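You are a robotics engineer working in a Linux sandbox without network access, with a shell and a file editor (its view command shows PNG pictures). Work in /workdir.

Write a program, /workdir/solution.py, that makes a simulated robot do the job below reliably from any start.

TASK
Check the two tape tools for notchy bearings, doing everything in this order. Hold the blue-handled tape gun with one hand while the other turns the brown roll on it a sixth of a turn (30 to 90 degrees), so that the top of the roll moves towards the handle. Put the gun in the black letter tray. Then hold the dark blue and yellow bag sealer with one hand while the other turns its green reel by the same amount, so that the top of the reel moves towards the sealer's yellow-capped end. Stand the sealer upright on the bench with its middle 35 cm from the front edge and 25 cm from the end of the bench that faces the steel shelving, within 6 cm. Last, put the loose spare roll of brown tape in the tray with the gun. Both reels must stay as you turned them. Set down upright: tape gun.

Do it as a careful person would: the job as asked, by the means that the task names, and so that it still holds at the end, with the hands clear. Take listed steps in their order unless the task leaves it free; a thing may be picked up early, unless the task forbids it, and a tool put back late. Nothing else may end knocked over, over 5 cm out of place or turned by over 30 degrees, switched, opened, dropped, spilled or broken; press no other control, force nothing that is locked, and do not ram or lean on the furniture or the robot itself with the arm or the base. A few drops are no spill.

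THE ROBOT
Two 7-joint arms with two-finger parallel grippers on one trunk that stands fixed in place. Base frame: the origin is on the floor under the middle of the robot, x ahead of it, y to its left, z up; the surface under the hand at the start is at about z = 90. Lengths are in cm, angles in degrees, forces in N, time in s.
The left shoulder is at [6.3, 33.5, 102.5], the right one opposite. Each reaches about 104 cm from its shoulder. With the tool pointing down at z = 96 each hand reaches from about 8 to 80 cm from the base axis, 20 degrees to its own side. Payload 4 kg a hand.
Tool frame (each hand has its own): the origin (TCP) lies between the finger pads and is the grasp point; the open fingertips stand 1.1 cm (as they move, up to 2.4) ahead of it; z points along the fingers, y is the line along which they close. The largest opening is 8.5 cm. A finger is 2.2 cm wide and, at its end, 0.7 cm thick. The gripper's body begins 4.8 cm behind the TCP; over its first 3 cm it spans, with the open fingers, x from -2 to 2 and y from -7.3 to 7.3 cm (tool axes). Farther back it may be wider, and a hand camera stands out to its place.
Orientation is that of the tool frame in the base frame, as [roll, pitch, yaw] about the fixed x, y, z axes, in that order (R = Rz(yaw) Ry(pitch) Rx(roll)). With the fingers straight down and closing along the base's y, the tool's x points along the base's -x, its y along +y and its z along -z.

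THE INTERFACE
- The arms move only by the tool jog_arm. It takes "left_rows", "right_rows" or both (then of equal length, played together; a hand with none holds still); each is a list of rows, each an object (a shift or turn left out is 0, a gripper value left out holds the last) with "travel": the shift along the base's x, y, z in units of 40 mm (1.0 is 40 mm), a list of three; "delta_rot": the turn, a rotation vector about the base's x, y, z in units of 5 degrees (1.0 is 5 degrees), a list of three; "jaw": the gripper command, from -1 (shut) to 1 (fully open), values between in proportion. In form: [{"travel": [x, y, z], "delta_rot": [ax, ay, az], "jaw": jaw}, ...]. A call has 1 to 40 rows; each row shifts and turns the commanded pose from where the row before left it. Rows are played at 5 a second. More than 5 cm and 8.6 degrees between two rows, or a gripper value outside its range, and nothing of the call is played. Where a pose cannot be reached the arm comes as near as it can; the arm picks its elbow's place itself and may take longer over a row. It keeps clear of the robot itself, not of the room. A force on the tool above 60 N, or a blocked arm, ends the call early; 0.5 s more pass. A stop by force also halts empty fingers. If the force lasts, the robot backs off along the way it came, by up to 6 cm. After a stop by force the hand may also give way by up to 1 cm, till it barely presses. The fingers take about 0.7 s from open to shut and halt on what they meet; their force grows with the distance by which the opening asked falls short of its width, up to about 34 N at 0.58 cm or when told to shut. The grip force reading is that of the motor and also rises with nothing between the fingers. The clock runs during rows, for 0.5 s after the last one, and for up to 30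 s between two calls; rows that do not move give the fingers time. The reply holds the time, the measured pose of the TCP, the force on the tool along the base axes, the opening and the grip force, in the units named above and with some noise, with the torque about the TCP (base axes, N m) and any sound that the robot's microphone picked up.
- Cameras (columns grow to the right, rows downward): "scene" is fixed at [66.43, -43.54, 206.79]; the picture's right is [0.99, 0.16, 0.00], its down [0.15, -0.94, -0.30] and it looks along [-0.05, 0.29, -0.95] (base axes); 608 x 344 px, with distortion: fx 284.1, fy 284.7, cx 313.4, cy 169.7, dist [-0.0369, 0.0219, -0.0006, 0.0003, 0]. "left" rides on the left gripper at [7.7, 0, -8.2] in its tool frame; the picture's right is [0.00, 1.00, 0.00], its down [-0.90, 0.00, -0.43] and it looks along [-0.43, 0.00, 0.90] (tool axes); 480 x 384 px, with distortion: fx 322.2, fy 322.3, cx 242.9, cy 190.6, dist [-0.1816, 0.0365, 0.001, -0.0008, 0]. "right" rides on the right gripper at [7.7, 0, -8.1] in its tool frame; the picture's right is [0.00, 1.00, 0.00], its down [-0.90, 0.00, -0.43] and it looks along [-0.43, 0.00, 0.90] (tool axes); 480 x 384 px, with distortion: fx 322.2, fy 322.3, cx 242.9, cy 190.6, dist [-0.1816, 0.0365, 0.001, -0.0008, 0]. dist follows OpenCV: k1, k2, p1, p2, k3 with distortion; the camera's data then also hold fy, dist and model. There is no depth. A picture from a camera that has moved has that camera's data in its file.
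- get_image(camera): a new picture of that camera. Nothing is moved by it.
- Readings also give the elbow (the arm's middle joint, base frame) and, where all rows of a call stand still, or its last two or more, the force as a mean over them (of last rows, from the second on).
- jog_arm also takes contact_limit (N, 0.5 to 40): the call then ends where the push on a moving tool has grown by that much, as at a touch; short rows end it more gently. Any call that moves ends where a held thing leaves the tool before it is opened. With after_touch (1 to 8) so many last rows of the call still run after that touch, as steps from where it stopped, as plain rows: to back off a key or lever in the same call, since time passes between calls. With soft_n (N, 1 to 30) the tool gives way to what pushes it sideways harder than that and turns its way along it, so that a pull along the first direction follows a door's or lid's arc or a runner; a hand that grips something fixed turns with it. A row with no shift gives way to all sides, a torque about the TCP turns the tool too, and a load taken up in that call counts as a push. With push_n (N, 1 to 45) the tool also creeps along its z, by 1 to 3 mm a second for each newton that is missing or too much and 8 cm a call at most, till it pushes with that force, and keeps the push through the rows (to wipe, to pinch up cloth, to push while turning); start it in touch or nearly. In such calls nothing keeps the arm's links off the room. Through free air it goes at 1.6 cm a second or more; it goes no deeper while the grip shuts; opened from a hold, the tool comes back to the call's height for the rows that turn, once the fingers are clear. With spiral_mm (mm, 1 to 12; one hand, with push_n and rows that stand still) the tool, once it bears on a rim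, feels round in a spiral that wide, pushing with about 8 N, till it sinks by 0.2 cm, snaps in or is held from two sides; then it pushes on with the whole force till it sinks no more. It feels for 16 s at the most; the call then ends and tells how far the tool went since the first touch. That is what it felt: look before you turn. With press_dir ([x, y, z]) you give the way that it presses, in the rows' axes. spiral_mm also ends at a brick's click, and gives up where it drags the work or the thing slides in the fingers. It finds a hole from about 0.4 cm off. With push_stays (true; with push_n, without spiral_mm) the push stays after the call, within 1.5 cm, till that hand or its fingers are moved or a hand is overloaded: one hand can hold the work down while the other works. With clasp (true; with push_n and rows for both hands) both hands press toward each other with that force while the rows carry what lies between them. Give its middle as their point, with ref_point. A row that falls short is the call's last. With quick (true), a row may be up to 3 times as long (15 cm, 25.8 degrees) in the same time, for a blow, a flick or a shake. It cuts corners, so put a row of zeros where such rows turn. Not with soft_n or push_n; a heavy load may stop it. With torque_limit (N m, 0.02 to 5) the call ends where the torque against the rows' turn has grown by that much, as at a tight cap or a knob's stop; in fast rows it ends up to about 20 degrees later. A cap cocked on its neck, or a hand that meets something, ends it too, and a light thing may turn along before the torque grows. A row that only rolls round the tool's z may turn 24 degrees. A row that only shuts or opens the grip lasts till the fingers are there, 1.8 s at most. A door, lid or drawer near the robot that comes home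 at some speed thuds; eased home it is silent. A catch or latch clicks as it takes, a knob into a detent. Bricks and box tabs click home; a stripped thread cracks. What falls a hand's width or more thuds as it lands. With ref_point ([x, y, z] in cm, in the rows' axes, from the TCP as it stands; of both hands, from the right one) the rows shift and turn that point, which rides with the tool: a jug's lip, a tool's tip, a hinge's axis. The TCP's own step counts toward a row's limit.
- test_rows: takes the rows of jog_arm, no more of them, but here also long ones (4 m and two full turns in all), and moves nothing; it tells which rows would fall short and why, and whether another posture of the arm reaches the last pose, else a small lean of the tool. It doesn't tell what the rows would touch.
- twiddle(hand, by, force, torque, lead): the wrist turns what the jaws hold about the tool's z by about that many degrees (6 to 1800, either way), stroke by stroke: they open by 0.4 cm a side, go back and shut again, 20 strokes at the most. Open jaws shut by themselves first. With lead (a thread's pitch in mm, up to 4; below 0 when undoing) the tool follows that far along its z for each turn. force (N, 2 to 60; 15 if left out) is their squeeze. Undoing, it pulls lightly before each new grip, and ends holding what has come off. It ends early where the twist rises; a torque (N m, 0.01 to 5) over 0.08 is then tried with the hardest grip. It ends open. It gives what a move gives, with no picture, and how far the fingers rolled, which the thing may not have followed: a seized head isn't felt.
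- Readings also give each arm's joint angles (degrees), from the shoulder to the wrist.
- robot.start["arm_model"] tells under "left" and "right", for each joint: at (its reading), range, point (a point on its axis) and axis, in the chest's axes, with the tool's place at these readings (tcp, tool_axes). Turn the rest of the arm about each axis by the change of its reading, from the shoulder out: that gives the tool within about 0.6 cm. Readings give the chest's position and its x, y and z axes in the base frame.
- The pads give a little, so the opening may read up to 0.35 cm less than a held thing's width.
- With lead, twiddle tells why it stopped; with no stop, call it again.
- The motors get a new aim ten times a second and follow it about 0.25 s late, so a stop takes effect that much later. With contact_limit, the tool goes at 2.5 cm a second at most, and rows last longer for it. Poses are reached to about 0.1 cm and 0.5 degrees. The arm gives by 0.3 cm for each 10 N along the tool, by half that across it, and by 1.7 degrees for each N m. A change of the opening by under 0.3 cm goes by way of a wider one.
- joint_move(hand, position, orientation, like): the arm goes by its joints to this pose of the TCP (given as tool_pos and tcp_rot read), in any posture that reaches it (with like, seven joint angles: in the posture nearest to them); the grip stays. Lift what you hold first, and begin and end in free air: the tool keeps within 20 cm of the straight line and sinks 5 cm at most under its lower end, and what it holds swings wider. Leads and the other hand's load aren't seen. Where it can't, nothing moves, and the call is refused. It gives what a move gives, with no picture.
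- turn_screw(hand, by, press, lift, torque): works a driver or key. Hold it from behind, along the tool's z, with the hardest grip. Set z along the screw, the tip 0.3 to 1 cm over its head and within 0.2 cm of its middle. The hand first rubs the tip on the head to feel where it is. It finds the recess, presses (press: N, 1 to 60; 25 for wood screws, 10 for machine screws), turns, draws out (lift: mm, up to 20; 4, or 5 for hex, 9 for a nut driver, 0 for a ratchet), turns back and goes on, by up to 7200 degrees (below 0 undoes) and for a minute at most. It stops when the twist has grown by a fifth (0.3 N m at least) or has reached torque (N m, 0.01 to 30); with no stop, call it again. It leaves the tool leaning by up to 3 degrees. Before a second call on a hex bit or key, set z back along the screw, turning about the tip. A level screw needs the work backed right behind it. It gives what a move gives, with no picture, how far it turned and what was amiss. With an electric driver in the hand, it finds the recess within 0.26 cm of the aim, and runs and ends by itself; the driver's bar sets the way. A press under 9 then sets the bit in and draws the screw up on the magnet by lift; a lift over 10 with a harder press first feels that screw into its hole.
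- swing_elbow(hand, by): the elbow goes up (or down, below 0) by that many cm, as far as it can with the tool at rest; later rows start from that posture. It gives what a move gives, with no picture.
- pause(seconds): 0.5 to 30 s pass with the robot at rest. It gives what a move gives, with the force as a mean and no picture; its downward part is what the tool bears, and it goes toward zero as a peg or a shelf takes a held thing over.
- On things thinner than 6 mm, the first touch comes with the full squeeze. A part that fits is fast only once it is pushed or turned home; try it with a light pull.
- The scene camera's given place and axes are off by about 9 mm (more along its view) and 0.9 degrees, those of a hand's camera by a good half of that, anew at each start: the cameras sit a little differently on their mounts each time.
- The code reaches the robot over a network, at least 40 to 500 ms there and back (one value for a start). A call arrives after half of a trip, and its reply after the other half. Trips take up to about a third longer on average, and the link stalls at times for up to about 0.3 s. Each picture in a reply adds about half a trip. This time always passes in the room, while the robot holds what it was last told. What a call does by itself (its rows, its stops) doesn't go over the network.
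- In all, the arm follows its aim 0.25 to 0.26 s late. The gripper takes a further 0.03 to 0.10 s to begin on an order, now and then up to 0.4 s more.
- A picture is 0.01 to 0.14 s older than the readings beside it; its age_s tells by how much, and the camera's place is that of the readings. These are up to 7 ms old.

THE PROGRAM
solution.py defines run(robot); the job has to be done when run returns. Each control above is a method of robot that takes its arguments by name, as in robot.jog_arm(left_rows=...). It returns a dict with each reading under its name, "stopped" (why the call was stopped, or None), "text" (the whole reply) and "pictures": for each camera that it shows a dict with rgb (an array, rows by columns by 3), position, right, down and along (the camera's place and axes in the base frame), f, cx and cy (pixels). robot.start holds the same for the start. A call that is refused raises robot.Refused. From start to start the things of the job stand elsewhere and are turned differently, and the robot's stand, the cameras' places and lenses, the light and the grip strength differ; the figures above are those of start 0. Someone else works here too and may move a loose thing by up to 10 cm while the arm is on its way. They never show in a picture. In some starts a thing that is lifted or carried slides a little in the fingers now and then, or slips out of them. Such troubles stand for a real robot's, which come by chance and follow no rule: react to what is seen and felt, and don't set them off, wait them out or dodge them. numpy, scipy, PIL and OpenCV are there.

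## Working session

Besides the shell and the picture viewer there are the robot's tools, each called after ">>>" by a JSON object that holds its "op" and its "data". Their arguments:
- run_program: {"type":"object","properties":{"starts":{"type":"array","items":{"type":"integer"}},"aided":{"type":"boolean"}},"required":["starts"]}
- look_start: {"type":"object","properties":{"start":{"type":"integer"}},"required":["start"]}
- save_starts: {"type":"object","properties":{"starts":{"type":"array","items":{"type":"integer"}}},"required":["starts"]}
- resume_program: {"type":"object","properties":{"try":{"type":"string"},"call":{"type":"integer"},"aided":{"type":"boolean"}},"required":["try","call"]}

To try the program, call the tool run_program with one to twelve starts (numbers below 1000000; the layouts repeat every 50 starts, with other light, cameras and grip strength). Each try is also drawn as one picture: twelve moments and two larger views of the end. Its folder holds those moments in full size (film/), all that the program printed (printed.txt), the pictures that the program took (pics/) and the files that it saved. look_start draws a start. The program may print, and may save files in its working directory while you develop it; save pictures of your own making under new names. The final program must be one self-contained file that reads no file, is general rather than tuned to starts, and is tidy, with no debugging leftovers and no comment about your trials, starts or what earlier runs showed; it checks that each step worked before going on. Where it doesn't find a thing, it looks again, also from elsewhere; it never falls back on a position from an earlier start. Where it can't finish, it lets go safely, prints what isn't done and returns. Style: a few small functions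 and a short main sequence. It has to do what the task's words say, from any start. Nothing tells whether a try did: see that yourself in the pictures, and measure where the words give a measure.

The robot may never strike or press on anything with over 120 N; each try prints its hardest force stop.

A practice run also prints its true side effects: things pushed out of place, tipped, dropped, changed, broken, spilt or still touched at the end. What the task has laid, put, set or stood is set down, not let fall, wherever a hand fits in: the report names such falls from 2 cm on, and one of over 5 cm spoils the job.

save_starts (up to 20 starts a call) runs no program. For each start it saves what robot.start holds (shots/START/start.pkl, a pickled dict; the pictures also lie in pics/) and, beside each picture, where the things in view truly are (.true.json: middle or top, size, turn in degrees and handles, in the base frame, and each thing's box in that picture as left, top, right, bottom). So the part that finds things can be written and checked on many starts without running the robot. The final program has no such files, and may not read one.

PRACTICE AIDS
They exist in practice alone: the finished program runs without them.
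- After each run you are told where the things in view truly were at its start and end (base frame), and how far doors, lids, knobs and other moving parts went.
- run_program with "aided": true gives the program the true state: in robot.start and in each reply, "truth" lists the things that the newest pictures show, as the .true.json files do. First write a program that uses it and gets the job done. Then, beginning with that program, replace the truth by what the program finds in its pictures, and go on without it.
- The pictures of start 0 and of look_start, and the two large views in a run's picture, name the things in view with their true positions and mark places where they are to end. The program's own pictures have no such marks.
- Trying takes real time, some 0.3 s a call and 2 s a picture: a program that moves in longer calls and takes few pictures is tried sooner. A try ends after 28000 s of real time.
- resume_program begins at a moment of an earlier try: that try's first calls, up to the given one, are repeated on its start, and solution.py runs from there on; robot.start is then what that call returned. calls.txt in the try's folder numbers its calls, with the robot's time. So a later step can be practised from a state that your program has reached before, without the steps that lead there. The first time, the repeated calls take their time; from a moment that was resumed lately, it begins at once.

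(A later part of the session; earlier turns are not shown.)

```bash
cd /workdir; cat src/d_plan.py
```

```text
# ---------------------------------------------------------------- reach and clearance

UPPER_ARM, FOREARM, WRIST_TO_TCP = 42.08, 31.43, 30.95
FULL_REACH = 72.6
CLEAR_Z = BENCH_Z + 19   # a hand this high is above everything within reach
TRAVEL_Z = BENCH_Z + 28


def shoulder(hand):
    return np.array([6.2, 33.5 * SIDE[hand], 102.5])


def wrist(tool):
    return tool[..., :3, 3] - WRIST_TO_TCP * tool[..., :3, 2]


def posture(hand, tool):
    """Joint angles that reach a tool pose with the elbow up, and the elbow's place."""
    x, z = tool[..., :3, 0], tool[..., :3, 2]
    w = wrist(tool) - shoulder(hand)
    span = np.clip(length(w), 11, UPPER_ARM + FOREARM - 0.1)
    heading = np.arctan2(w[..., 1], w[..., 0])
    bend = np.arccos((span ** 2 - UPPER_ARM ** 2 - FOREARM ** 2) / (2 * UPPER_ARM * FOREARM))
    pitch = np.arccos(w[..., 2] / length(w)) - np.arctan2(FOREARM * np.sin(bend), UPPER_ARM + FOREARM * np.cos(bend))
    upper, fore = (np.stack([np.cos(heading) * np.sin(a), np.sin(heading) * np.sin(a), np.cos(a)], -1)
                   for a in (pitch, pitch + bend))
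    hinge = np.stack([-np.sin(heading), np.cos(heading), 0 * heading], -1)
    axis = np.cross(fore, z)
    outward = np.cross(z, axis)
    twist = np.arctan2(dot(np.cross(hinge, axis), fore), dot(hinge, axis))
    roll = np.arctan2(dot(np.cross(outward, x), z), dot(outward, x))
    flex = np.arccos(np.clip(dot(fore, z), -1, 1))
    side = SIDE[hand]
    joints = np.stack([-side * heading, pitch, 0 * pitch, bend, side * twist, flex, side * roll], -1)
    return np.degrees(joints), shoulder(hand) + UPPER_ARM * upper


def strain(hand, tool):
    """0 for an easy pose, growing towards the arm's limits, infinite beyond them."""
    joints = abs(posture(hand, tool)[0])
    span = length(wrist(tool) - shoulder(hand))
    used = np.stack([(span - 62) / (FULL_REACH - 62), (38 - span) / 9, (26 - wrist(tool)[..., 0]) / 10,
                     (joints[..., 4] - 80) / 45, (joints[..., 5] - 95) / 14, (30 - joints[..., 5]) / 18,
                     (joints[..., 6] - 110) / 45], -1).clip(0)
    return np.where(used.max(-1) > 1, np.inf, (used ** 2).sum(-1))


def raised(hand, tool, height):
    """The tool pose lifted to at least this height, and drawn in as far as the reach demands."""
    tool = moved(tool, UP * np.maximum(height - tool[..., 2, 3:], 0))
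    w = wrist(tool) - shoulder(hand)
    allowed = np.sqrt(np.maximum((FULL_REACH - 2) ** 2 - w[..., 2:] ** 2, 0))
    level = w * (1, 1, 0)
    return moved(tool, level * np.minimum(allowed / length(level)[..., None] - 1, 0))


def eased(hand, tool):
    """The tool pose, drawn in towards the shoulder until the arm has some play."""
    inward = (shoulder(hand) - wrist(tool)) * (1, 1, 0)
    steps = np.arange(25.0)
    tools = moved(np.tile(tool, (25, 1, 1)), steps[:, None] * inward / length(inward))
    return tools[np.argmin(strain(hand, tools) + 0.08 * steps)]


def way_out(hand, tool):
    """Two poses by which open fingers leave a grip: just off the thing, then above everything."""
    y = tool[..., :3, 1]
    off = moved(tool, 4.5 * (UP - y * y[..., 2:]))
    back = np.maximum(CLEAR_Z - off[..., 2, 3:], 3) / np.maximum(-off[..., 2:3, 2], 0.5)
    return off, raised(hand, moved(off, -back * off[..., :3, 2]), CLEAR_Z)


CAMERA = shift(7.7, 0, -8.15) @ spin("y", -25.5) @ spin("z", 90)  # in the tool frame


def viewing(hand, tool, target):
    """A pose within reach, turned much like this one, from which the hand's camera faces the target."""
    about_x, about_y = grid(range(-45, 46, 15), range(-45, 46, 15))
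    tools = spin("x", about_x) @ spin("y", about_y) @ tool
    camera = tools @ CAMERA
    ray = camera[:, :3, 2] - 0.1 * camera[:, :3, 1]
    tools = moved(tools, target - camera[:, :3, 3])
    distance = np.maximum(28, (CLEAR_Z + 1 - tools[:, 2, 3]) / np.maximum(-ray[:, 2], 0.1))
    tools = moved(tools, -distance[:, None] * ray)
    too_level = (tools[:, 2, 2] > -0.5) | (ray[:, 2] > -0.7)
    cost = strain(hand, tools).clip(0, 20) + np.hypot(about_x, about_y) / 25 + distance / 8 + 50 * too_level
    return eased(hand, tools[np.argmin(cost)])


VANTAGES = [(47, 23, 42, 45), (55, 33, 42, 45), (48, 14, 46, 35), (66, 25, 38, 35)]  # x, y, height, tilt


def overview(hand, vantage=VANTAGES[0]):
    x, y, height, tilt = vantage
    return standing(x, y * SIDE[hand], -90, BENCH_Z + height) @ spin("x", tilt) @ DOWN


def fingertip(opening):
    """How far the fingertips stand ahead of the TCP."""
    return 2.35 - 1.25 * (opening / 8.5) ** 2


def hand_balls(opening):
    """Balls (x, y, z, radius) that cover the gripper, its camera and the wrist."""
    half, tip = opening / 2, fingertip(opening)
    finger = [(half + 0.35, tip - 0.45, 0.5), (half + 0.6, tip - 2, 0.7),
              (half + 1.1, tip - 3.8, 1.1), (half * 0.55 + 3.4, -4.2, 1.2), (5.9, -6.6, 1.4)]
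    balls = [(x * (1.2 - min(r, 1.2)), side * y, z, r) for y, z, r in finger for x in (-1, 1) for side in (-1, 1)]
    balls += [(0, y, -6.8, 2.3) for y in (-3, 0, 3)] + [(0, 0, z, 4.5) for z in range(-12, -33, -4)]
    balls += [(8.3, 0, -9.5, 2.5), (6.5, -2.5, -17, 3), (6.5, 2.5, -17, 3)]
    return np.unique(np.array(balls, float), axis=0)


def arm_balls(hand, tool, opening):
    balls = hand_balls(opening)
    elbow = posture(hand, tool)[1]
    links = np.vstack([np.linspace(shoulder(hand), elbow, 8), np.linspace(elbow, wrist(tool), 7)])
    return np.vstack([apply(tool, balls[:, :3]), links]), np.r_[balls[:, 3], np.full(len(links), 5.0)]


def outline(thing):
    """Points round a thing's footprint, in its own frame."""
    points = []
    for x, y, half_x, half_y, radius, _ in thing.blocks:
        corners = np.array([(1, 1), (-1, 1), (-1, -1), (1, -1), (1, 1)]) * (half_x, half_y)
        edge = np.vstack([np.linspace(a, b, int(length(b - a) / 1.5) + 1, endpoint=False)
                          for a, b in zip(corners, corners[1:])])
        core = edge.clip(radius - corners[0], corners[0] - radius)
        edge = core + (edge - core) * radius / np.maximum(length(edge - core), 1e-6)[:, None]
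        points.append(np.c_[edge + (x, y), np.zeros(len(edge))])
    return np.vstack(points)


def distance_to(things, points):
    """Distance of each point from the nearest of these things."""
    nearest = np.full(points.shape[:-1], 99.0)
    for thing in things:
        local = apply(np.linalg.inv(thing.pose), points)
        for x, y, half_x, half_y, radius, top in thing.blocks:
            aside = np.hypot(np.maximum(abs(local[..., 0] - x) - half_x + radius, 0),
                             np.maximum(abs(local[..., 1] - y) - half_y + radius, 0)) - radius
            nearest = np.minimum(nearest, np.hypot(np.maximum(aside, 0), np.maximum(local[..., 2] - top, 0)))
    return nearest


def hand_gap(things, tool, opening):
    balls = hand_balls(opening)
    centres = apply(tool, balls[:, :3])
    return (np.minimum(distance_to(things, centres), centres[..., 2] - BENCH_Z + 0.5) - balls[:, 3]).min(-1)


def crowding(gap, least, ample):
    """0 with ample room, growing as the gap narrows, infinite below the least."""
    return np.where(gap < least, np.inf, 3 * (np.maximum(ample - gap, 0) / (ample - least)) ** 2)


def grip_costs(hand, poses, grip, others):
    """How awkward it is to take or leave a thing that stands at these poses."""
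    tool = poses @ grip.pose
    cost = strain(hand, tool)
    fine = np.isfinite(cost)
    if fine.any():
        at = tool[fine]
        off, above = way_out(hand, at)
        stages = [at, (at + off) / 2, off, (2 * off + above) / 3, (off + 2 * above) / 3]
        gap = np.min([hand_gap(others, stage, grip.opening) for stage in stages], 0)
        cost[fine] += crowding(gap, 0.6, 2.0) + (strain(hand, off) + strain(hand, above)) / 4
    return cost


# ---------------------------------------------------------------- planning

@dataclass
class Carry:
    hand: str
    grip: Grip
    goal: np.ndarray  # the pose in which the thing is set down
    cost: float
    easy = 16.0       # the cost up to which no better spot is looked for


@dataclass
class Turn:
    hand: str         # the one that holds
    grip: Grip
    finger: np.ndarray  # the other hand's pose in mid-stroke, in the thing's frame
    cost: float
    easy = 7.0


def other(hand):
    return HANDS[hand == "left"]


def carry_path(hand, thing, grip, start, goal, others):
    """The cheapest way for a held thing that stays low and clear, with its cost."""
    best, best_cost = None, np.inf
    a, b = start[:3, 3], goal[:3, 3]
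    turn = wrap(yaw_of(goal) - yaw_of(start))
    part = np.linspace(0, 1, int(max(length(b - a) / 2.5, abs(turn) / 8)) + 4)
    aside = np.cross(UP, b - a) / max(length(b - a), 1)
    footprint = outline(thing)
    heights = BENCH_Z + np.array([2.5, 7.5, 9.2, 18.0] if grip.lifts else [0.6])
    for yaw, bow in product((turn, turn - np.copysign(360, turn)), (0, -8, 8, -16, 16)):
        places = a + part[:, None] * (b - a) + bow * np.sin(np.pi * part)[:, None] * aside
        levels = standing(places[:, 0], places[:, 1], yaw_of(start) + yaw * part, heights[:, None])
        gaps = np.minimum(distance_to(others, apply(levels, footprint)).min(-1),
                          hand_gap(others, levels @ grip.pose, grip.width))
        free = gaps > np.minimum(2.0, gaps[0, [0, -1]].min() - 0.3).clip(0.8)
        free = np.logical_and.accumulate(free[::-1])[::-1]
        if not free[-1].all():
            continue
        level = free.argmax(0)
        level = np.maximum(level[1:], level[:-1])
        steps = np.arange(len(level))
        path = np.stack([levels[level, steps], levels[level, steps + 1]], 1).reshape(-1, 4, 4)
        roll = posture(hand, path @ grip.pose)[0][:, 6]
        cost = (strain(hand, path @ grip.pose).max() / 2 + abs(bow) / 16 + abs(yaw) / 180
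                + (heights[level] - heights[0]).max() / 4 + (heights[level] - heights[0]).mean() / 4)
        if cost < best_cost and abs(np.diff(roll)).max() < 60:
            best, best_cost = path, cost
    return best, best_cost


def plan_carry(thing, start, goals, goal_costs, others):
    """Choose a hand, a grip and one of the goals, or return None."""
    options = []
    goal_costs = goal_costs + abs(wrap(yaw_of(goals) - yaw_of(start))) / 180
    for hand, grips in product(HANDS, thing.grips):
        if not grips.lifts and max(start[2, 3], goals[:, 2, 3].max()) > BENCH_Z + 0.1:
            continue
        taking = grips.cost + grip_costs(hand, start, grips, others)
        for g in np.argsort(taking)[:min(24, np.isfinite(taking).sum())]:
            cost = taking[g] + goal_costs + grip_costs(hand, goals, grips[g], others)
            options += [(cost[k], hand, grips[g], goals[k]) for k in np.argsort(cost)[:3] if np.isfinite(cost[k])]
    best = None
    for rank, (cost, hand, grip, goal) in enumerate(sorted(options, key=lambda option: option[0])[:30]):
        if best and rank > 5:
            break
        path, path_cost = carry_path(hand, thing, grip, start, goal, others)
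        if path is not None and (best is None or cost + path_cost < best.cost):
            best = Carry(hand, grip, goal, cost + path_cost)
    return best


WANTED_TURN = 60.0  # degrees


def reel_stroke(reel, finger, degrees):
    """The way of a shut fingertip that rolls the reel's top towards -y: tool poses and the rim's
    normals, in the thing's frame. The tip bears with one edge, then flat, then with the other edge."""
    middle = np.arctan2(finger[1, 3] - reel.y, finger[2, 3] - reel.z)
    tangent = np.array([0, np.cos(middle), -np.sin(middle)])
    flat = 1.1 * abs(tangent @ finger[:3, 0]) + 0.7 * abs(tangent @ finger[:3, 1])
    along = np.linspace(1, -1, 9) * reel.radius * np.radians(degrees) / 2
    angle = middle + (along - along.clip(-flat, flat)) / reel.radius
    normals = np.stack([0 * angle, np.sin(angle), np.cos(angle)], -1)
    offsets = reel.radius * (normals - normals[4]) + along.clip(-flat, flat)[:, None] * tangent
    return moved(np.tile(finger, (9, 1, 1)), offsets), normals


def finger_way(hand, tools, normals):
    """Poses by which the turning hand comes to the rim and leaves it again."""
    near, off = moved(tools[0], 2.5 * normals[0]), moved(tools[-1], 2.5 * normals[-1])
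    away = -5 * tools[0, :3, 2]
    return raised(hand, moved(near, away), CLEAR_Z), near, off, raised(hand, moved(off, away), CLEAR_Z)


def plan_turn(thing, pose, others):
    """Choose the holding hand, its grip and the pose of the turning hand, or return None."""
    reel = thing.reel
    angle, lean, roll = grid((35, 50), range(-reel.max_lean, reel.max_lean + 1, 15), (-90, 0, 90))
    fingers = (shift(0, reel.y, reel.z) @ spin("x", -angle) @ shift(z=reel.radius + 0.6 * abs(np.sin(np.radians(lean))))
               @ spin("y", lean) @ spin("z", roll + 180) @ DOWN @ shift(z=-fingertip(0)))
    fingers[:, 0, 3] = np.sin(np.radians(lean)) * (fingertip(0) + 0.4)
    best = None
    for hand, grips in product(HANDS, thing.grips):
        turner = other(hand)
        holding = grips.cost + grip_costs(hand, pose, grips, others)
        costs = holding[:, None] + abs(lean) / 20 + 0.3 * (roll == 0) + strain(turner, pose @ fingers)
        for index in np.argsort(costs, None)[:40]:
            g, f = np.unravel_index(index, costs.shape)
            if not costs[g, f] < (best.cost if best else np.inf):
                break
            tools, normals = reel_stroke(reel, fingers[f], WANTED_TURN)
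            tools, normals = pose @ tools, normals @ pose[:3, :3].T
            way = np.array([tools[0], tools[-1], *finger_way(turner, tools, normals)])
            held, held_radii = arm_balls(hand, pose @ grips.pose[g], grips.width)
            apart = min((length(centres[:, None] - held) - radii[:, None] - held_radii).min()
                        for centres, radii in (arm_balls(turner, tool, 0) for tool in way))
            cost = (costs[g, f] + strain(turner, way).max() / 2 + crowding(apart, 2.5, 6.0)
                    + crowding(hand_gap(others, way, 0).min(), 1.5, 3.0))
            if cost < (best.cost if best else np.inf):
                best = Turn(hand, grips[g], fingers[f], cost)
    return best


def bench_spots(thing, corner, others, xs, ys, yaws):
    """Poses on the free bench, given from its corner, and how crowded each is."""
    spots = corner @ standing(*grid(xs, ys, yaws), 0.0)
    points = apply(spots, outline(thing))
    gap = np.minimum(distance_to(others, points).min(-1), apply(np.linalg.inv(corner), points)[..., :2].min((-1, -2)))
    for item in others:
        half = np.max([np.abs(block[:2]) + block[2:4] for block in item.blocks], 0)
        gap[(abs(apply(np.linalg.inv(item.pose), spots[:, :3, 3])[:, :2]) < half).all(-1)] = 0
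    cost = crowding(gap, 2.0, 5.0)
    return spots[np.isfinite(cost)], cost[np.isfinite(cost)]


def plan_relay(thing, corner, others, plan_next):
    """A carry to a free spot on the bench from which the next step can be done, or None."""
    spots, costs = bench_spots(thing, corner, others, range(10, 36, 5), range(20, 86, 5), range(0, 360, 20))
    costs += length(spots[:, :3, 3] - thing.pose[:3, 3]) / 30 + abs(wrap(yaw_of(spots) - yaw_of(thing.pose))) / 180
    for hand in HANDS:
        costs += (thing.grips[0].cost + strain(hand, spots[:, None] @ thing.grips[0].pose)).min(-1).clip(0, 6)
    best, found = None, 0
    for k in np.argsort(costs)[:150]:
        carry = plan_carry(thing, thing.pose, spots[k:k + 1], costs[k:k + 1], others)
        following = carry and plan_next(spots[k])
        if following:
            carry.cost += following.cost
            best = carry if best is None or carry.cost < best.cost else best
            found += 1
            if found == 6:
                break
    return best


def tray_spots(thing, tray, others, yaws):
    """Poses on the tray's floor, and how crowded each is."""
    x, y, yaw = grid(np.arange(-7.5, 8, 1.25), np.arange(-10, 10.1, 2), yaws)
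    local = standing(x, y, yaw, TRAY_FLOOR[2])
    points = apply(local, outline(thing))
    gap = np.minimum((TRAY_FLOOR[:2] - abs(points[..., :2])).min((-1, -2)),
                     distance_to(others, apply(tray.pose, points)).min(-1))
    cost = crowding(gap, 1.0, 3.0)
    return tray.pose @ local[np.isfinite(cost)], cost[np.isfinite(cost)]


def cost_to_follow(thing, spots, follower, tray):
    """For each of a thing's spots in the tray, how awkward it is to put the follower in as well."""
    places, costs = tray_spots(follower, tray, [], [0])
    grips = follower.grips[0]
    costs = costs[:, None] + grips.cost + np.minimum(*(grip_costs(h, places[:, None], grips, [tray]) for h in HANDS))
    place, grip = np.nonzero(np.isfinite(costs) & (costs <= np.sort(costs)[:, 5:6]))
    tools, costs = places[place] @ grips.pose[grip], costs[place, grip]
    footprints = apply(places, outline(follower))
    result = np.full(len(spots), np.inf)
    for k, spot in enumerate(spots):
        there = [replace(thing, pose=spot)]
        cost = costs + crowding(distance_to(there, footprints).min(-1), 1.5, 3.0)[place]
        fine = np.argsort(cost)[:min(np.isfinite(cost).sum(), 20)]
        if len(fine):
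            gap = np.minimum(*(hand_gap(there, moved(tools[fine], UP * h), grips.opening) for h in (0, 4.5)))
            result[k] = (cost[fine] + crowding(gap, 1.2, 2.5)).min()
    return result
```

```bash
cd /workdir; cat src/e_act.py
```

```text
# ---------------------------------------------------------------- the arms

class Arms:
    """The robot's controls in terms of poses, with its latest readings."""

    def __init__(self, robot):
        self.robot = robot
        self.reading = robot.start

    def call(self, control, **arguments):
        try:
            reply = getattr(self.robot, control)(**arguments)
        except self.robot.Refused as refusal:
            raise Trouble(f"{control} was refused: {refusal}") from None
        if "left_tool_pos" in reply:
            self.reading = reply
        return reply

    def pose(self, hand):
        pose = shift(*self.reading[f"{hand}_tool_pos"])
        pose[:3, :3] = Rotation.from_euler("xyz", self.reading[f"{hand}_tcp_rot"], degrees=True).as_matrix()
        return pose

    def is_at(self, hand, pose, within=1.0):
        at = self.pose(hand)
        return length(at[:3, 3] - pose[:3, 3]) < within and length(rotation_between(at, pose)) < 4 * within

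    def width(self, hand):
        return self.reading[f"{hand}_gripper_width"]

    def force(self, hand):
        """The force on the hand, as a mean over a short rest."""
        return np.array(self.call("pause", seconds=0.5)[f"{hand}_force"])

    def fingers(self, hand, width):
        if width == 0 or abs(width - self.width(hand)) > 0.3:
            self.call("jog_arm", **{f"{hand}_rows": [{"jaw": float(np.clip(width / 4.26 - 1, -1, 1))}]})

    def jog(self, hand, poses, speed, start=None, **options):
        """Move along straight legs at this speed in cm/s; return why the robot stopped, if it did."""
        rows, at = [], self.pose(hand) if start is None else start
        for pose in poses:
            travel, turn = pose[:3, 3] - at[:3, 3], rotation_between(at, pose)
            count = int(np.ceil(max(length(travel) / (speed / 5), length(turn) / min(8, speed * 0.7)) - 1e-6))
            rows += [{"travel": (travel / count / 4).tolist(), "delta_rot": (turn / count / 5).tolist()}
                     for _ in range(count)]
            at = pose
        for first in range(0, len(rows), 40):
            stopped = self.call("jog_arm", **{f"{hand}_rows": rows[first:first + 40]}, **options)["stopped"]
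            if stopped:
                return stopped
        return None

    def follow(self, hand, poses, speed=15, within=1.0, **options):
        """Jog through these poses and make sure of having arrived."""
        stopped = self.jog(hand, poses, speed, **options)
        if stopped or not self.is_at(hand, poses[-1], within):
            raise Trouble(f"the {hand} hand did not arrive: {stopped or 'out of reach'}")

    def swing(self, hand, goal):
        angles = Rotation.from_matrix(goal[:3, :3]).as_euler("xyz", degrees=True)
        self.call("joint_move", hand=hand, position=goal[:3, 3].tolist(), orientation=angles.tolist(),
                  like=posture(hand, goal)[0].tolist())

    def travel(self, hand, goal):
        """Take an empty hand that is clear of the things to another such pose, by a way high over them."""
        if self.is_at(hand, goal, 0.5):
            return
        if self.pose(hand)[2, 3] < TRAVEL_Z - 1:
            self.jog(hand, [eased(hand, raised(hand, self.pose(hand), TRAVEL_Z))], 20)
        over = eased(hand, raised(hand, goal, TRAVEL_Z))
        try:
            self.swing(hand, over)
        except Trouble:
            self.swing(hand, overview(hand))
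            self.swing(hand, over)
        if not self.is_at(hand, goal, 0.5):
            self.follow(hand, [goal], 20)

    def park(self, hand):
        self.travel(hand, standing(33, 47 * SIDE[hand], -90, TRAVEL_Z + 4) @ spin("x", 15) @ DOWN)


class Cell:
    """The robot, the bench and the things, as far as the cameras have shown them."""

    def __init__(self, robot):
        self.arms = Arms(robot)
        self.things = self.tray, self.sealer, self.gun, self.roll = letter_tray(), bag_sealer(), tape_gun(), spare_roll()
        self.corner = None
        self.mounts = {camera: np.eye(4) for camera in (*HANDS, "scene")}

    def besides(self, thing):
        return [item for item in self.things if item is not thing]

    def picture(self, camera):
        return self.arms.call("get_image", camera=camera)["pictures"][camera]

    def view(self, camera, without=()):
        view = View(self.picture(camera), self.mounts[camera])
        for hand in HANDS:
            view.hide_arm(hand, self.arms.pose(hand), self.arms.width(hand))
        for thing in without:
            view.claim(thing)
        return view

    def calibrate(self):
        """Find how the hand cameras sit, from their open fingers before changing backgrounds."""
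        for hand in HANDS:
            self.arms.fingers(hand, 8.6)
            views = []
            for vantage in VANTAGES[3], VANTAGES[1], VANTAGES[0]:
                self.arms.travel(hand, overview(hand, vantage))
                views.append(View(self.picture(hand)))
            self.mounts[hand] = mount_error(views, self.arms.pose(hand))

    def place(self, views, thing, pose):
        """Note where a thing stands, on the bench or on the tray's floor."""
        inside = thing is not self.tray and (abs(apply(np.linalg.inv(self.tray.pose), pose[None, :3, 3])[0, :2]) < TRAY_FLOOR[:2]).all()
        thing.pose = refine(views, thing, standing(*pose[:2, 3], yaw_of(pose), BENCH_Z + inside * TRAY_FLOOR[2]), [0.5])

    def recognise(self, views):
        """Find the bench's corner and the things in these views; return the name of what is missing."""
        self.corner = bench_corner(views) if self.corner is None else self.corner
        if self.corner is None:
            return "bench's corner"
        for thing in self.things:
            pose = search(views, thing, self.corner)
            if pose is None:
                return thing.name
            self.place(views, thing, pose)
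            for view in views:
                view.claim(thing)
        return None

    def survey(self):
        """Look over the whole bench, from more and more places until everything is found."""
        views = []
        for vantage in VANTAGES:
            for hand in HANDS:
                self.arms.travel(hand, overview(hand, vantage))
                self.arms.fingers(hand, 8.6)
            views += [self.view(camera) for camera in (*HANDS, "scene")]
            missing = self.recognise(deepcopy(views))
            if not missing:
                return
        raise GiveUp(f"the {missing} is not to be seen standing on the bench")

    def look_at(self, thing, plan):
        """Find a thing closely, with the camera of the hand that takes it."""
        middle = thing.pose[:3, 3] + 0.6 * UP * thing.blocks[0][5]
        self.arms.travel(plan.hand, viewing(plan.hand, thing.pose @ plan.grip.pose, middle))
        self.arms.fingers(plan.hand, 8.6)
        views = [self.view(plan.hand, self.besides(thing))]
        pose = search(views, thing, self.corner)
        if pose is None or length(pose[:3, 3] - thing.pose[:3, 3]) > 3:
            raise Trouble(f"the {thing.name} is not where it was")
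        self.place(views, thing, pose)

    def confirm(self, thing, hand):
        """Make sure that a thing still stands before the hand that is coming for it."""
        views = [self.view(hand, self.besides(thing))]
        pose = refine(views, thing, thing.pose, [1.5, 0.5])
        if agreement(views, thing, pose) < 0 or length(apply(pose - thing.pose, outline(thing))).max() > 1.5:
            raise Trouble(f"the {thing.name} has been moved")

    def sag(self, thing, plan):
        """How far below its place in the fingers a held thing is seen."""
        views = [self.view(plan.hand, [self.tray])]
        pose = self.arms.pose(plan.hand) @ np.linalg.inv(plan.grip.pose)
        sags = np.arange(-1.5, 5, 0.2)
        return sags[np.argmax([score(views, thing, moved(pose, -sag * UP)) for sag in sags])]


# ---------------------------------------------------------------- handling

def holds(arms, plan):
    return -0.45 < arms.width(plan.hand) - plan.grip.width < 0.65


def grasp(cell, thing, plan):
    """Bring the open fingers round the thing, with a last look on the way, and shut them."""
    arms, hand, grip = cell.arms, plan.hand, plan.grip
    off, above = way_out(hand, thing.pose @ grip.pose)
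    arms.follow(hand, [above])
    arms.fingers(hand, grip.opening)
    cell.confirm(thing, hand)
    arms.follow(hand, [off], 2.5, contact_limit=5)
    cell.confirm(thing, hand)
    arms.follow(hand, [thing.pose @ grip.pose], 2.5, contact_limit=7)
    arms.fingers(hand, 0)
    if not holds(arms, plan):
        raise Trouble(f"the fingers closed on {arms.width(hand):.1f} cm, not on the {thing.name}")


def release(arms, plan):
    """Open the fingers, unless they are shut on nothing, and draw the hand clear."""
    if arms.width(plan.hand) > 0.3:
        arms.fingers(plan.hand, max(plan.grip.opening, arms.width(plan.hand) + 1.5))
    off, above = way_out(plan.hand, arms.pose(plan.hand))
    arms.jog(plan.hand, [off], 8)
    arms.jog(plan.hand, [above], 15)


def set_down(arms, thing, plan, pose, sag):
    """Lower the held thing; tell whether it was felt to stand at about this pose's height."""
    tool = pose @ plan.grip.pose
    touched = arms.jog(plan.hand, [moved(tool, -1.5 * UP)], 2, contact_limit=thing.weight + 2)
    return touched and arms.pose(plan.hand)[2, 3] < tool[2, 3] + sag + 3


def retreat(arms, thing, plan, path, sag):
    """Set a held thing down at the last low place of its way, or else where it came from."""
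    tools = moved(path @ plan.grip.pose, sag * UP)
    here = length(apply(tools - arms.pose(plan.hand), 10 * np.eye(3))).sum(-1).argmin()
    for stop in np.flatnonzero(path[:here + 1, 2, 3] == path[0, 2, 3])[[-1, 0]]:
        arms.jog(plan.hand, tools[stop:here + 1][::-1], 8)
        if set_down(arms, thing, plan, standing(*path[stop, :2, 3], yaw_of(path[stop])), sag):
            return
        here = stop


def carry(cell, thing, plan):
    """Lift the held thing, take it to its goal leg by leg, watching it in the fingers, and set it down."""
    arms, hand, grip = cell.arms, plan.hand, plan.grip
    path, _ = carry_path(hand, thing, grip, thing.pose, plan.goal, cell.besides(thing))
    if path is None:
        raise Trouble(f"there is no free way for the {thing.name}")
    seated, sag = cell.sag(thing, plan), 0.0
    try:
        arms.follow(hand, path[:1] @ grip.pose, 5)
        for leg in np.array_split(path, len(path) // 8 + 1):
            if grip.lifts:
                sag = max(cell.sag(thing, plan) - seated, 0)
                light = -arms.force(hand)[2] < thing.weight / 2 - 1
                if light or (sag > 1.2 and leg[0, 2, 3] == path[0, 2, 3]):
                    raise Trouble(f"the {thing.name} has slid down in the fingers")
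            arms.follow(hand, moved(leg @ grip.pose, sag * UP), 12, within=2)
        if not set_down(arms, thing, plan, plan.goal, sag):
            raise Trouble(f"the {thing.name} did not come to stand where it should")
    except Trouble:
        if arms.width(hand) > 0.3:
            retreat(arms, thing, plan, path, sag)
        raise


def bear_on(arms, hand, reel, tool, normal, idle):
    """Adjust the fingertip's push on the rim to well above what the reel's drag needs."""
    for _ in range(9):
        force = arms.force(hand) - idle
        push = force @ normal
        drag = length(force - push * normal)
        wanted = np.clip(2.2 * drag, reel.push, 20)
        if abs(push - wanted) < max(1.5, wanted / 5):
            return
        arms.jog(hand, [moved(tool, normal * np.clip(0.07 * (push - wanted), -0.4, 0.4))], 1, start=tool)
    raise Trouble("the fingertip does not bear steadily on the reel")


def turn_reel(cell, thing, plan):
    """Roll the reel with the free hand's shut fingertips, counting the turn as it goes."""
    arms, hand, reel = cell.arms, other(plan.hand), thing.reel
    degrees = WANTED_TURN - reel.turned
    tools, normals = reel_stroke(reel, plan.finger, degrees)
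    tools, normals = thing.pose @ tools, normals @ thing.pose[:3, :3].T
    before, near, _, after = finger_way(hand, tools, normals)
    arms.travel(hand, before)
    arms.fingers(hand, 0)
    normal = normals[0]
    try:
        arms.follow(hand, [near], 2.5, contact_limit=5)
        idle = arms.force(hand)
        if not arms.jog(hand, [moved(tools[0], -1.5 * normal)], 1, contact_limit=3):
            raise Trouble(f"the fingertips did not meet the reel of the {thing.name}")
        bear_on(arms, hand, reel, tools[0], normal, idle)
        for last, tool, normal in zip(tools, tools[1:], normals[1:]):
            arms.jog(hand, [tool], 1, start=last)
            reel.turned += degrees / (len(tools) - 1)
            bear_on(arms, hand, reel, tool, normal, idle)
    finally:
        arms.jog(hand, [moved(arms.pose(hand), 2.5 * normal)], 3)
        arms.jog(hand, [after], 15)
        arms.fingers(hand, 8.5)
        arms.park(hand)


# ---------------------------------------------------------------- the job

def choose(cell, thing, plan_for):
    """The plan for a step, or a carry to a better spot if the step is too awkward from here."""
    plan = plan_for(thing.pose)
    if plan is None or plan.cost > plan.easy:
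        relay = plan_relay(thing, cell.corner, cell.besides(thing), plan_for)
        if relay and (plan is None or plan_for(relay.goal).cost < plan.cost - 3):
            return relay
    if plan is None:
        raise Trouble(f"no hand can do this with the {thing.name} where it stands")
    return plan


def attempt(cell, thing, plan):
    """Look closely, take hold, turn or carry, and let go."""
    cell.arms.park(other(plan.hand))
    cell.look_at(thing, plan)
    try:
        grasp(cell, thing, plan)
        (turn_reel if isinstance(plan, Turn) else carry)(cell, thing, plan)
    except Trouble:
        thing.distrust(plan.grip)
        raise
    finally:
        release(cell.arms, plan)


def perform(cell, thing, planner, done):
    """Work on a thing, with a fresh survey after each attempt, until the step is seen to be done."""
    for _ in range(12):
        if done():
            return
        try:
            attempt(cell, thing, choose(cell, thing, planner()))
        except Trouble as trouble:
            print(f"Looking again, since {trouble}.")
        cell.survey()
    if not done():
        raise GiveUp(f"the {thing.name} could not be handled")


def check_reel(cell, thing):
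    def planner():
        return lambda pose: plan_turn(thing, pose, cell.besides(thing))

    perform(cell, thing, planner, lambda: thing.reel.turned > WANTED_TURN - 10)


def in_tray(thing, tray):
    points = apply(np.linalg.inv(tray.pose) @ thing.pose, outline(thing))
    return (abs(points[:, :2]) < TRAY_FLOOR[:2] + 2).all()


def put_in_tray(cell, thing, follower=None):
    def planner():
        rest = [t for t in cell.besides(thing) if t not in (cell.tray, follower)]
        spots, costs = tray_spots(thing, cell.tray, rest, range(0, 360, 10 if follower else 30))
        if follower:
            costs += cost_to_follow(thing, spots, follower, cell.tray).clip(0, 25)
        return lambda pose: plan_carry(thing, pose, spots, costs, cell.besides(thing))

    perform(cell, thing, planner, lambda: in_tray(thing, cell.tray))


def stand_on_bench(cell, thing, from_front, from_end):
    def planner():
        spots, costs = bench_spots(thing, cell.corner, cell.besides(thing), [from_front], [from_end], range(0, 360, 15))
        return lambda pose: plan_carry(thing, pose, spots, costs, cell.besides(thing))

    goal = cell.corner @ shift(from_front, from_end)
    perform(cell, thing, planner, lambda: length(thing.pose[:2, 3] - goal[:2, 3]) < 3)


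def run(robot):
    cell = Cell(robot)
    steps = {"turn the tape gun's roll": lambda: check_reel(cell, cell.gun),
             "put the tape gun in the tray": lambda: put_in_tray(cell, cell.gun, cell.roll),
             "turn the bag sealer's reel": lambda: check_reel(cell, cell.sealer),
             "stand the bag sealer in its place": lambda: stand_on_bench(cell, cell.sealer, 35, 25),
             "put the spare roll in the tray": lambda: put_in_tray(cell, cell.roll)}
    to_do = list(steps)
    try:
        cell.calibrate()
        cell.survey()
        for name, step in steps.items():
            step()
            to_do.remove(name)
        for name, step in steps.items():  # puts back whatever has been moved since
            to_do = [name]
            step()
        print("The job is done.")
    except (GiveUp, Trouble) as reason:
        print(f"Stopping, since {reason}. Not done: {'; '.join(to_do)}.")
```

```bash
cd /workdir; cat src/d2_vision.py; cat dev/build_dev.sh; cat dev/plan_mc.py
```

```text
# ---------------------------------------------------------------- seeing

def ramp(value, low, high):
    return np.clip((value - low) / (high - low), 0, 1)


def balanced(rgb):
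    """Hue, saturation and brightness, with the bench's bright neutral tone taken as white."""
    image = cv2.GaussianBlur(rgb.astype(np.float32), (0, 0), 0.6) + 1
    pixels = image[::4, ::4].reshape(-1, 3)
    pixels = pixels[pixels.min(1) > 0.72 * pixels.max(1)]
    level = pixels.mean(1)
    usable = pixels[(level > 0.7 * np.percentile(level, 90)) & (pixels.max(1) < 250)]
    cast = np.median(usable / usable.mean(1, keepdims=True), 0) if len(usable) > 50 else 1
    return cv2.split(cv2.cvtColor((image / cast / np.percentile(level, 85)).astype(np.float32), cv2.COLOR_RGB2HSV))


def colour_evidence(hue, saturation, brightness):
    """For each colour and pixel, from -1 (surely not that colour) to 1 (surely)."""
    def near(centre, spread):
        return ramp(abs(hue - centre), spread + 8, spread)

    lit = ramp(brightness, 0.1, 0.16)
    likely = [np.full_like(hue, 0.5),
              near(42, 16) * ramp(saturation, 0.14, 0.34) * lit,
              near(212, 12) * ramp(saturation, 0.25, 0.5) * ramp(brightness, 0.16, 0.28),
              near(145, 25) * ramp(saturation, 0.25, 0.5) * lit,
              ramp(brightness, 0.62, 0.36)]
    likely[DARK] *= 1 - np.maximum(likely[TAN], likely[GREEN])
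    return 2 * np.array(likely) - 1


class View:
    """A picture without its distortion, as evidence of colours, and its camera."""

    def __init__(self, picture, mount=np.eye(4)):
        self.matrix = np.array([[picture["f"], 0, picture["cx"]], [0, picture["fy"], picture["cy"]], [0, 0, 1.0]])
        self.matrix[:2, 2] += 40
        self.size = np.array(picture["rgb"].shape[1::-1]) + 80
        lens = self.matrix - [[0, 0, 40], [0, 0, 40], [0, 0, 0]]
        maps = cv2.initUndistortRectifyMap(lens, np.array(picture["dist"], float), None, self.matrix,
                                           tuple(self.size), cv2.CV_32FC1)
        tones = balanced(picture["rgb"])
        self.brightness = cv2.remap(tones[2], *maps, cv2.INTER_LINEAR, borderValue=np.nan)
        self.evidence = np.array([cv2.remap(layer, *maps, cv2.INTER_LINEAR) for layer in colour_evidence(*tones)])
        self.pose = shift(*picture["position"])
        axes = np.column_stack([picture[axis] for axis in ("right", "down", "along")])
        self.pose[:3, :3] = Rotation.from_matrix(axes).as_matrix()
        self.pose = self.pose @ mount

    def project(self, points):
        """Pixels and depths of points in the base frame."""
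        local = (points - self.pose[:3, 3]) @ self.pose[:3, :3]
        depth = np.maximum(local[..., 2], 1.0)
        return local[..., :2] / depth[..., None] * self.matrix.diagonal()[:2] + self.matrix[:2, 2], depth

    def point_at(self, pixel, height):
        ray = self.pose[:3, :3] @ np.linalg.solve(self.matrix, np.r_[pixel, 1])
        return self.pose[:3, 3] + ray * (height - self.pose[2, 3]) / min(ray[2], -0.05)

    def hide_arm(self, hand, tool, opening):
        """Take no evidence from where this arm is in the picture."""
        shown = np.ones(self.size[::-1], np.uint8)
        centres, radii = arm_balls(hand, tool, opening)
        for pixel, depth, radius in zip(*self.project(centres), radii):
            if depth > radius + 2:
                cv2.circle(shown, tuple(int(v) for v in pixel), int(self.matrix[0, 0] * radius / depth), 0, -1)
        for piece in finger_pieces(opening):
            pixels, depths = self.project(apply(tool, piece))
            if depths.min() > 1:
                cv2.fillConvexPoly(shown, cv2.convexHull(np.int32(pixels)), 0)
        self.evidence *= shown
        self.brightness[shown == 0] = np.nan

    def draw(self, thing, pose):
        """The colour that each pixel of a window would have (-1 beside the thing), and that window."""
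        eye = (self.pose[:3, 3] - pose[:3, 3]) @ pose[:3, :3]
        seen = [(part.colour, self.project(apply(pose, part.corners))[0]) for part in thing.parts
                if (eye - part.corners[0]) @ part.facing >= 0]
        pixels = np.vstack([corners for _, corners in seen])
        low = np.clip(pixels.min(0) - 6, 0, self.size - 1).astype(int)
        high = np.clip(pixels.max(0) + 6, low + 1, self.size).astype(int)
        colours = np.full((high - low)[::-1], -1, np.int8)
        for colour, corners in seen:
            cv2.fillConvexPoly(colours, cv2.convexHull(np.int32((corners - low) * 16)), colour, cv2.LINE_8, 4)
        return colours, np.s_[low[1]:high[1], low[0]:high[0]]

    def support(self, thing, pose):
        """Per colour, the summed evidence under the thing's image and the most that it could be."""
        colours, window = self.draw(thing, pose)
        sums = np.zeros((2, len(self.evidence)))
        for colour in {part.colour for part in thing.parts} - {PLAIN}:
            values = self.evidence[colour][window][colours == colour]
            sums[:, colour] = values.sum(), np.count_nonzero(values)
        return sums

    def claim(self, thing):
        """Take no more evidence from where a thing has been found. What is in the tray still shows."""
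        colours, window = self.draw(thing, thing.pose)
        layers = DARK if thing.mark[0] == DARK else slice(None)
        self.evidence[(layers, *window)] *= cv2.dilate(np.uint8(colours >= 0), np.ones((5, 5), np.uint8)) == 0


def finger_pieces(opening):
    """The corners of convex pieces that cover the fingers, in the tool frame."""
    half, tip = opening / 2, fingertip(opening)
    pad = box((-1.2, 1.2), (half - 0.15, half + 0.9), (tip + 0.1, tip - 3.8))
    knuckle = box((-1.6, 1.6), (half + 0.5, half + 2.3), (tip - 3.0, tip - 5.0))
    root = box((-2, 2), (1.5 + half / 3, 7.3), (-6.5, -6.5))
    return [np.vstack(piece) * (1, side, 1) for piece in ((pad, knuckle), (knuckle, root)) for side in (-1, 1)]


TIP_CORNERS = np.array([(0.87, -4.26, 1.0), (0.87, 4.26, 1.0)])


def tip_pixels(views, tool):
    backdrop = np.nan_to_num(np.fmax.reduce([view.brightness for view in views]), nan=1).clip(0, 0.7)
    template = cv2.fillConvexPoly(np.ones((40, 32), np.float32), np.int32([(0, 10), (20, 10), (25, 39), (0, 39)]), 0)
    found = []
    for (u, v), flip in zip(np.int32(views[-1].project(apply(tool, TIP_CORNERS))[0]), (1, -1)):
        window = backdrop[v - 50:v + 70, u - 60:u + 61][:, ::flip]
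        match = cv2.matchTemplate(np.ascontiguousarray(window), template, cv2.TM_CCOEFF)
        row, column = np.unravel_index(match.argmax(), match.shape)
        found.append((u + flip * (column - 40), v + row - 40))
    return np.array(found, float)


def mount_error(views, tool):
    """How a hand's camera really sits, from where its views (the last from this tool pose)
    show the inner corners of the wide open fingers."""
    seen, view = tip_pixels(views, tool), views[-1]

    def mount(change):
        return shift(*change[:3]) @ spin("x", change[3]) @ spin("y", change[4]) @ spin("z", change[5])

    def misfit(change):
        tips = apply(view.pose @ np.linalg.inv(view.pose @ mount(change)) @ tool, TIP_CORNERS)
        return np.r_[(view.project(tips)[0] - seen).ravel(), change / 0.4]

    return mount(least_squares(misfit, np.zeros(6)).x)


WEIGHTS = np.array([0, 1, 1.5, 3, 0.4])


def score(views, thing, pose):
    return sum(view.support(thing, pose)[0] for view in views) @ WEIGHTS


def agreement(views, thing, pose):
    """From -1 to 1, how well the worst of the thing's visible colours is borne out."""
    found, most = sum(view.support(thing, pose) for view in views)
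    return (found / (most + 10))[most > 0.03 * most.sum()].min() if most.sum() > 100 else -1


def on_the_bench(pose, change):
    return standing(*(pose @ [change[0], change[1], 0, 1])[:2], 5 * change[2], 0) @ moved(pose, -pose[:3, 3] * (1, 1, 0))


def refine(views, thing, pose, steps, vary=on_the_bench):
    """The pose near this one that fits the views best."""
    for step in steps:
        simplex = step * (np.eye(4, 3) - 0.25)
        best = minimize(lambda change: -score(views, thing, vary(pose, change)), np.zeros(3), method="Nelder-Mead",
                        options={"initial_simplex": simplex, "xatol": step / 12, "fatol": np.inf, "maxfev": 70})
        pose = vary(pose, best.x)
    return pose


def patches(view, colour):
    """The middles of the largest patches of a colour."""
    mask = np.uint8(view.evidence[colour] > 0)
    if colour == DARK:
        mask = cv2.morphologyEx(mask, cv2.MORPH_OPEN, np.ones((15, 15), np.uint8))
    _, _, stats, middles = cv2.connectedComponentsWithStats(mask)
    areas = stats[1:, cv2.CC_STAT_AREA]
    return [middles[1 + k] for k in np.argsort(-areas)[:10] if areas[k] > 8]


def guesses(views, thing, corner):
    """Rough poses on the free part of the bench, one for each patch of the thing's telling colour."""
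    colour, mark = thing.mark
    yaws = np.arange(0, 360, 15 if any(mark[:2]) or colour == DARK else 360)
    for view in views:
        for pixel in patches(view, colour):
            x, y, _ = place = view.point_at(pixel, BENCH_Z + mark[2])
            ahead, along, _ = apply(np.linalg.inv(corner), place[None])[0]
            if -6 < ahead < 66 and -6 < along < 112:
                yield max(standing(x, y, yaws) @ shift(-mark[0], -mark[1]), key=lambda pose: score(views, thing, pose))


def search(views, thing, corner):
    """The pose on the bench that fits the views best, or None."""
    def credible(pose, least):
        telling = sum(view.support(thing, pose)[0, thing.mark[0]] for view in views)
        return telling > 20 and agreement(views, thing, pose) > least

    poses = [*guesses(views, thing, corner)]
    if thing.mark[0] == DARK:
        poses = sorted(poses, key=lambda pose: -score(views, thing, pose))[:2]
        poses = [pose @ spin("z", turn) for pose in poses for turn in (0, 90, 180, 270)]
    poses = [refine(views, thing, pose, [3]) for pose in poses]
    if thing.pose is not None:
        poses.append(refine(views, thing, thing.pose, [1]))
    poses = [pose for pose in poses if credible(pose, -0.2)]
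    if not poses:
        return None
    pose = refine(views, thing, max(poses, key=lambda pose: score(views, thing, pose)), [1.5, 0.5])
    return pose if credible(pose, 0.1) else None


def darkening(views, frame, offsets, along):
    """For lines along a frame's y, at these falling x: along what share of each the bench's top
    gives way for good to something darker."""
    def tones(ahead):
        points = apply(frame, np.stack(np.broadcast_arrays(offsets[:, None] + ahead, along, 0), -1))
        return np.hstack([cv2.remap(view.brightness, np.float32(view.project(points)[0]), None, cv2.INTER_LINEAR,
                                    borderValue=np.nan) for view in views])

    inside, outside = tones(1.5), tones(-1.5)
    known = np.isfinite(inside + outside)
    step = 1 - np.fmax.reduce([outside, tones(-5), tones(-9)]) / np.maximum(inside, 0.01)
    return np.where(known & (inside > 0.6), ramp(step, 0.02, 0.1), 0).sum(1) / np.maximum(known.sum(1), 30)


def edge_line(views, origin, yaws, offsets, along):
    """The frame on the innermost straight edge of the bench among these lines, or None."""
    shares = np.array([darkening(views, origin @ spin("z", yaw), offsets, along) for yaw in yaws])
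    if shares.max() < 0.55:
        return None
    first = np.argmax(shares.max(0) > max(0.55, 0.7 * shares.max()))
    near = np.s_[max(first - 2, 0):first + 14]
    weights = shares[:, near] ** 6
    best = weights.sum(1).argmax()
    return origin @ spin("z", yaws[best]) @ shift(np.average(offsets[near], weights=weights[best]))


def bench_corner(views):
    """The frame at the bench's front corner at the shelving end, to the robot's right, or None."""
    front = edge_line(views, standing(0, 0, 0), np.arange(-6, 6.1, 0.5), np.arange(60, 20, -0.5), np.arange(-45, 46.0))
    if front is None:
        return None
    end = edge_line(views, front, [90], np.arange(-25, -90, -0.5), np.arange(-58, -3.0))
    return None if end is None else end @ spin("z", -90)
cd /workdir; cat src/a_geom.py src/b_models.py src/d_plan.py src/d2_vision.py src/e_act.py dev/logarms.py dev/logcell.py $@ > solution.py; python -c "import ast;ast.parse(open('solution.py').read())"
exec(open('/workdir/dev/plan_test.py').read().split("def step(")[0])
exec(open('/workdir/src/e_act.py').read())
class Fake:
    def __init__(s,n,rng):
        s.things,s.corner=layout(n); s.gun,s.sealer,s.roll,s.tray=s.things; s.log=[]; s.rng=rng; s.last=None
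        s.victim=rng and s.things[rng.choice([0,1,1,1,2])]; s.skip=rng and rng.integers(2)*(s.victim is not s.roll); s.high=[]
    besides=Cell.besides
    def survey(s): pass
def attempt(cell,th,plan):
    if th is cell.victim:
        cell.skip-=1
        if cell.skip<0:
            cell.victim=None
            for _ in range(50):
                a=cell.rng.uniform(0,6.28); p=moved(th.pose,cell.rng.uniform(5,10)*np.array([np.cos(a),np.sin(a),0]))@spin('z',cell.rng.uniform(-7,7)); pts=apply(p,outline(th)); loc=apply(np.linalg.inv(cell.corner),pts)
                if distance_to(cell.besides(th),pts).min()>1 and loc[:,:2].min()>1 and loc[:,0].max()<58: th.pose=p; cell.log.append('MOVED '+th.name[-6:]+P(p)); return
    if isinstance(plan,Turn): th.reel.turned=60; cell.log.append('T%s%.0f'%(plan.hand[0],plan.cost))
    else:
        path=carry_path(plan.hand,th,plan.grip,th.pose,plan.goal,cell.besides(th))[0]; h=path[:,2,3].max()-90; th.pose=plan.goal
        cell.log.append('%s%s%.0f%sh%.0f'%(th.name.split()[1][0],plan.hand[0],plan.cost,P(plan.goal),h))
        if th is cell.sealer and h>3 or h>10: cell.high.append(h)
def print_(*a): pass
_p=print; fails=high=relays=n=0; t0=time.time()
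for s in eval(sys.argv[1]):
    rng=np.random.default_rng(s) if s>=50 else None; cell=Fake(s%50,rng); print=print_; ok=True
    def survey(last=[None]):
        if last[0]==len(cell.log): raise GiveUp('stuck')
        last[0]=len(cell.log)
    cell.survey=survey
    try: check_reel(cell,cell.gun); put_in_tray(cell,cell.gun,cell.roll); check_reel(cell,cell.sealer); stand_on_bench(cell,cell.sealer,35,25); put_in_tray(cell,cell.roll)
    except GiveUp: ok=False
    print=_p; n+=1; fails+=not ok; high+=bool(cell.high); relays+=len(cell.log)-5-(s>=50)
    if not ok or '-v' in sys.argv or (cell.high and '-h' in sys.argv): print(s,'' if ok else 'FAIL',*cell.log,flush=True)
print('n',n,'fails',fails,'high',high,'relays',relays,'%.0fs'%(time.time()-t0))
```

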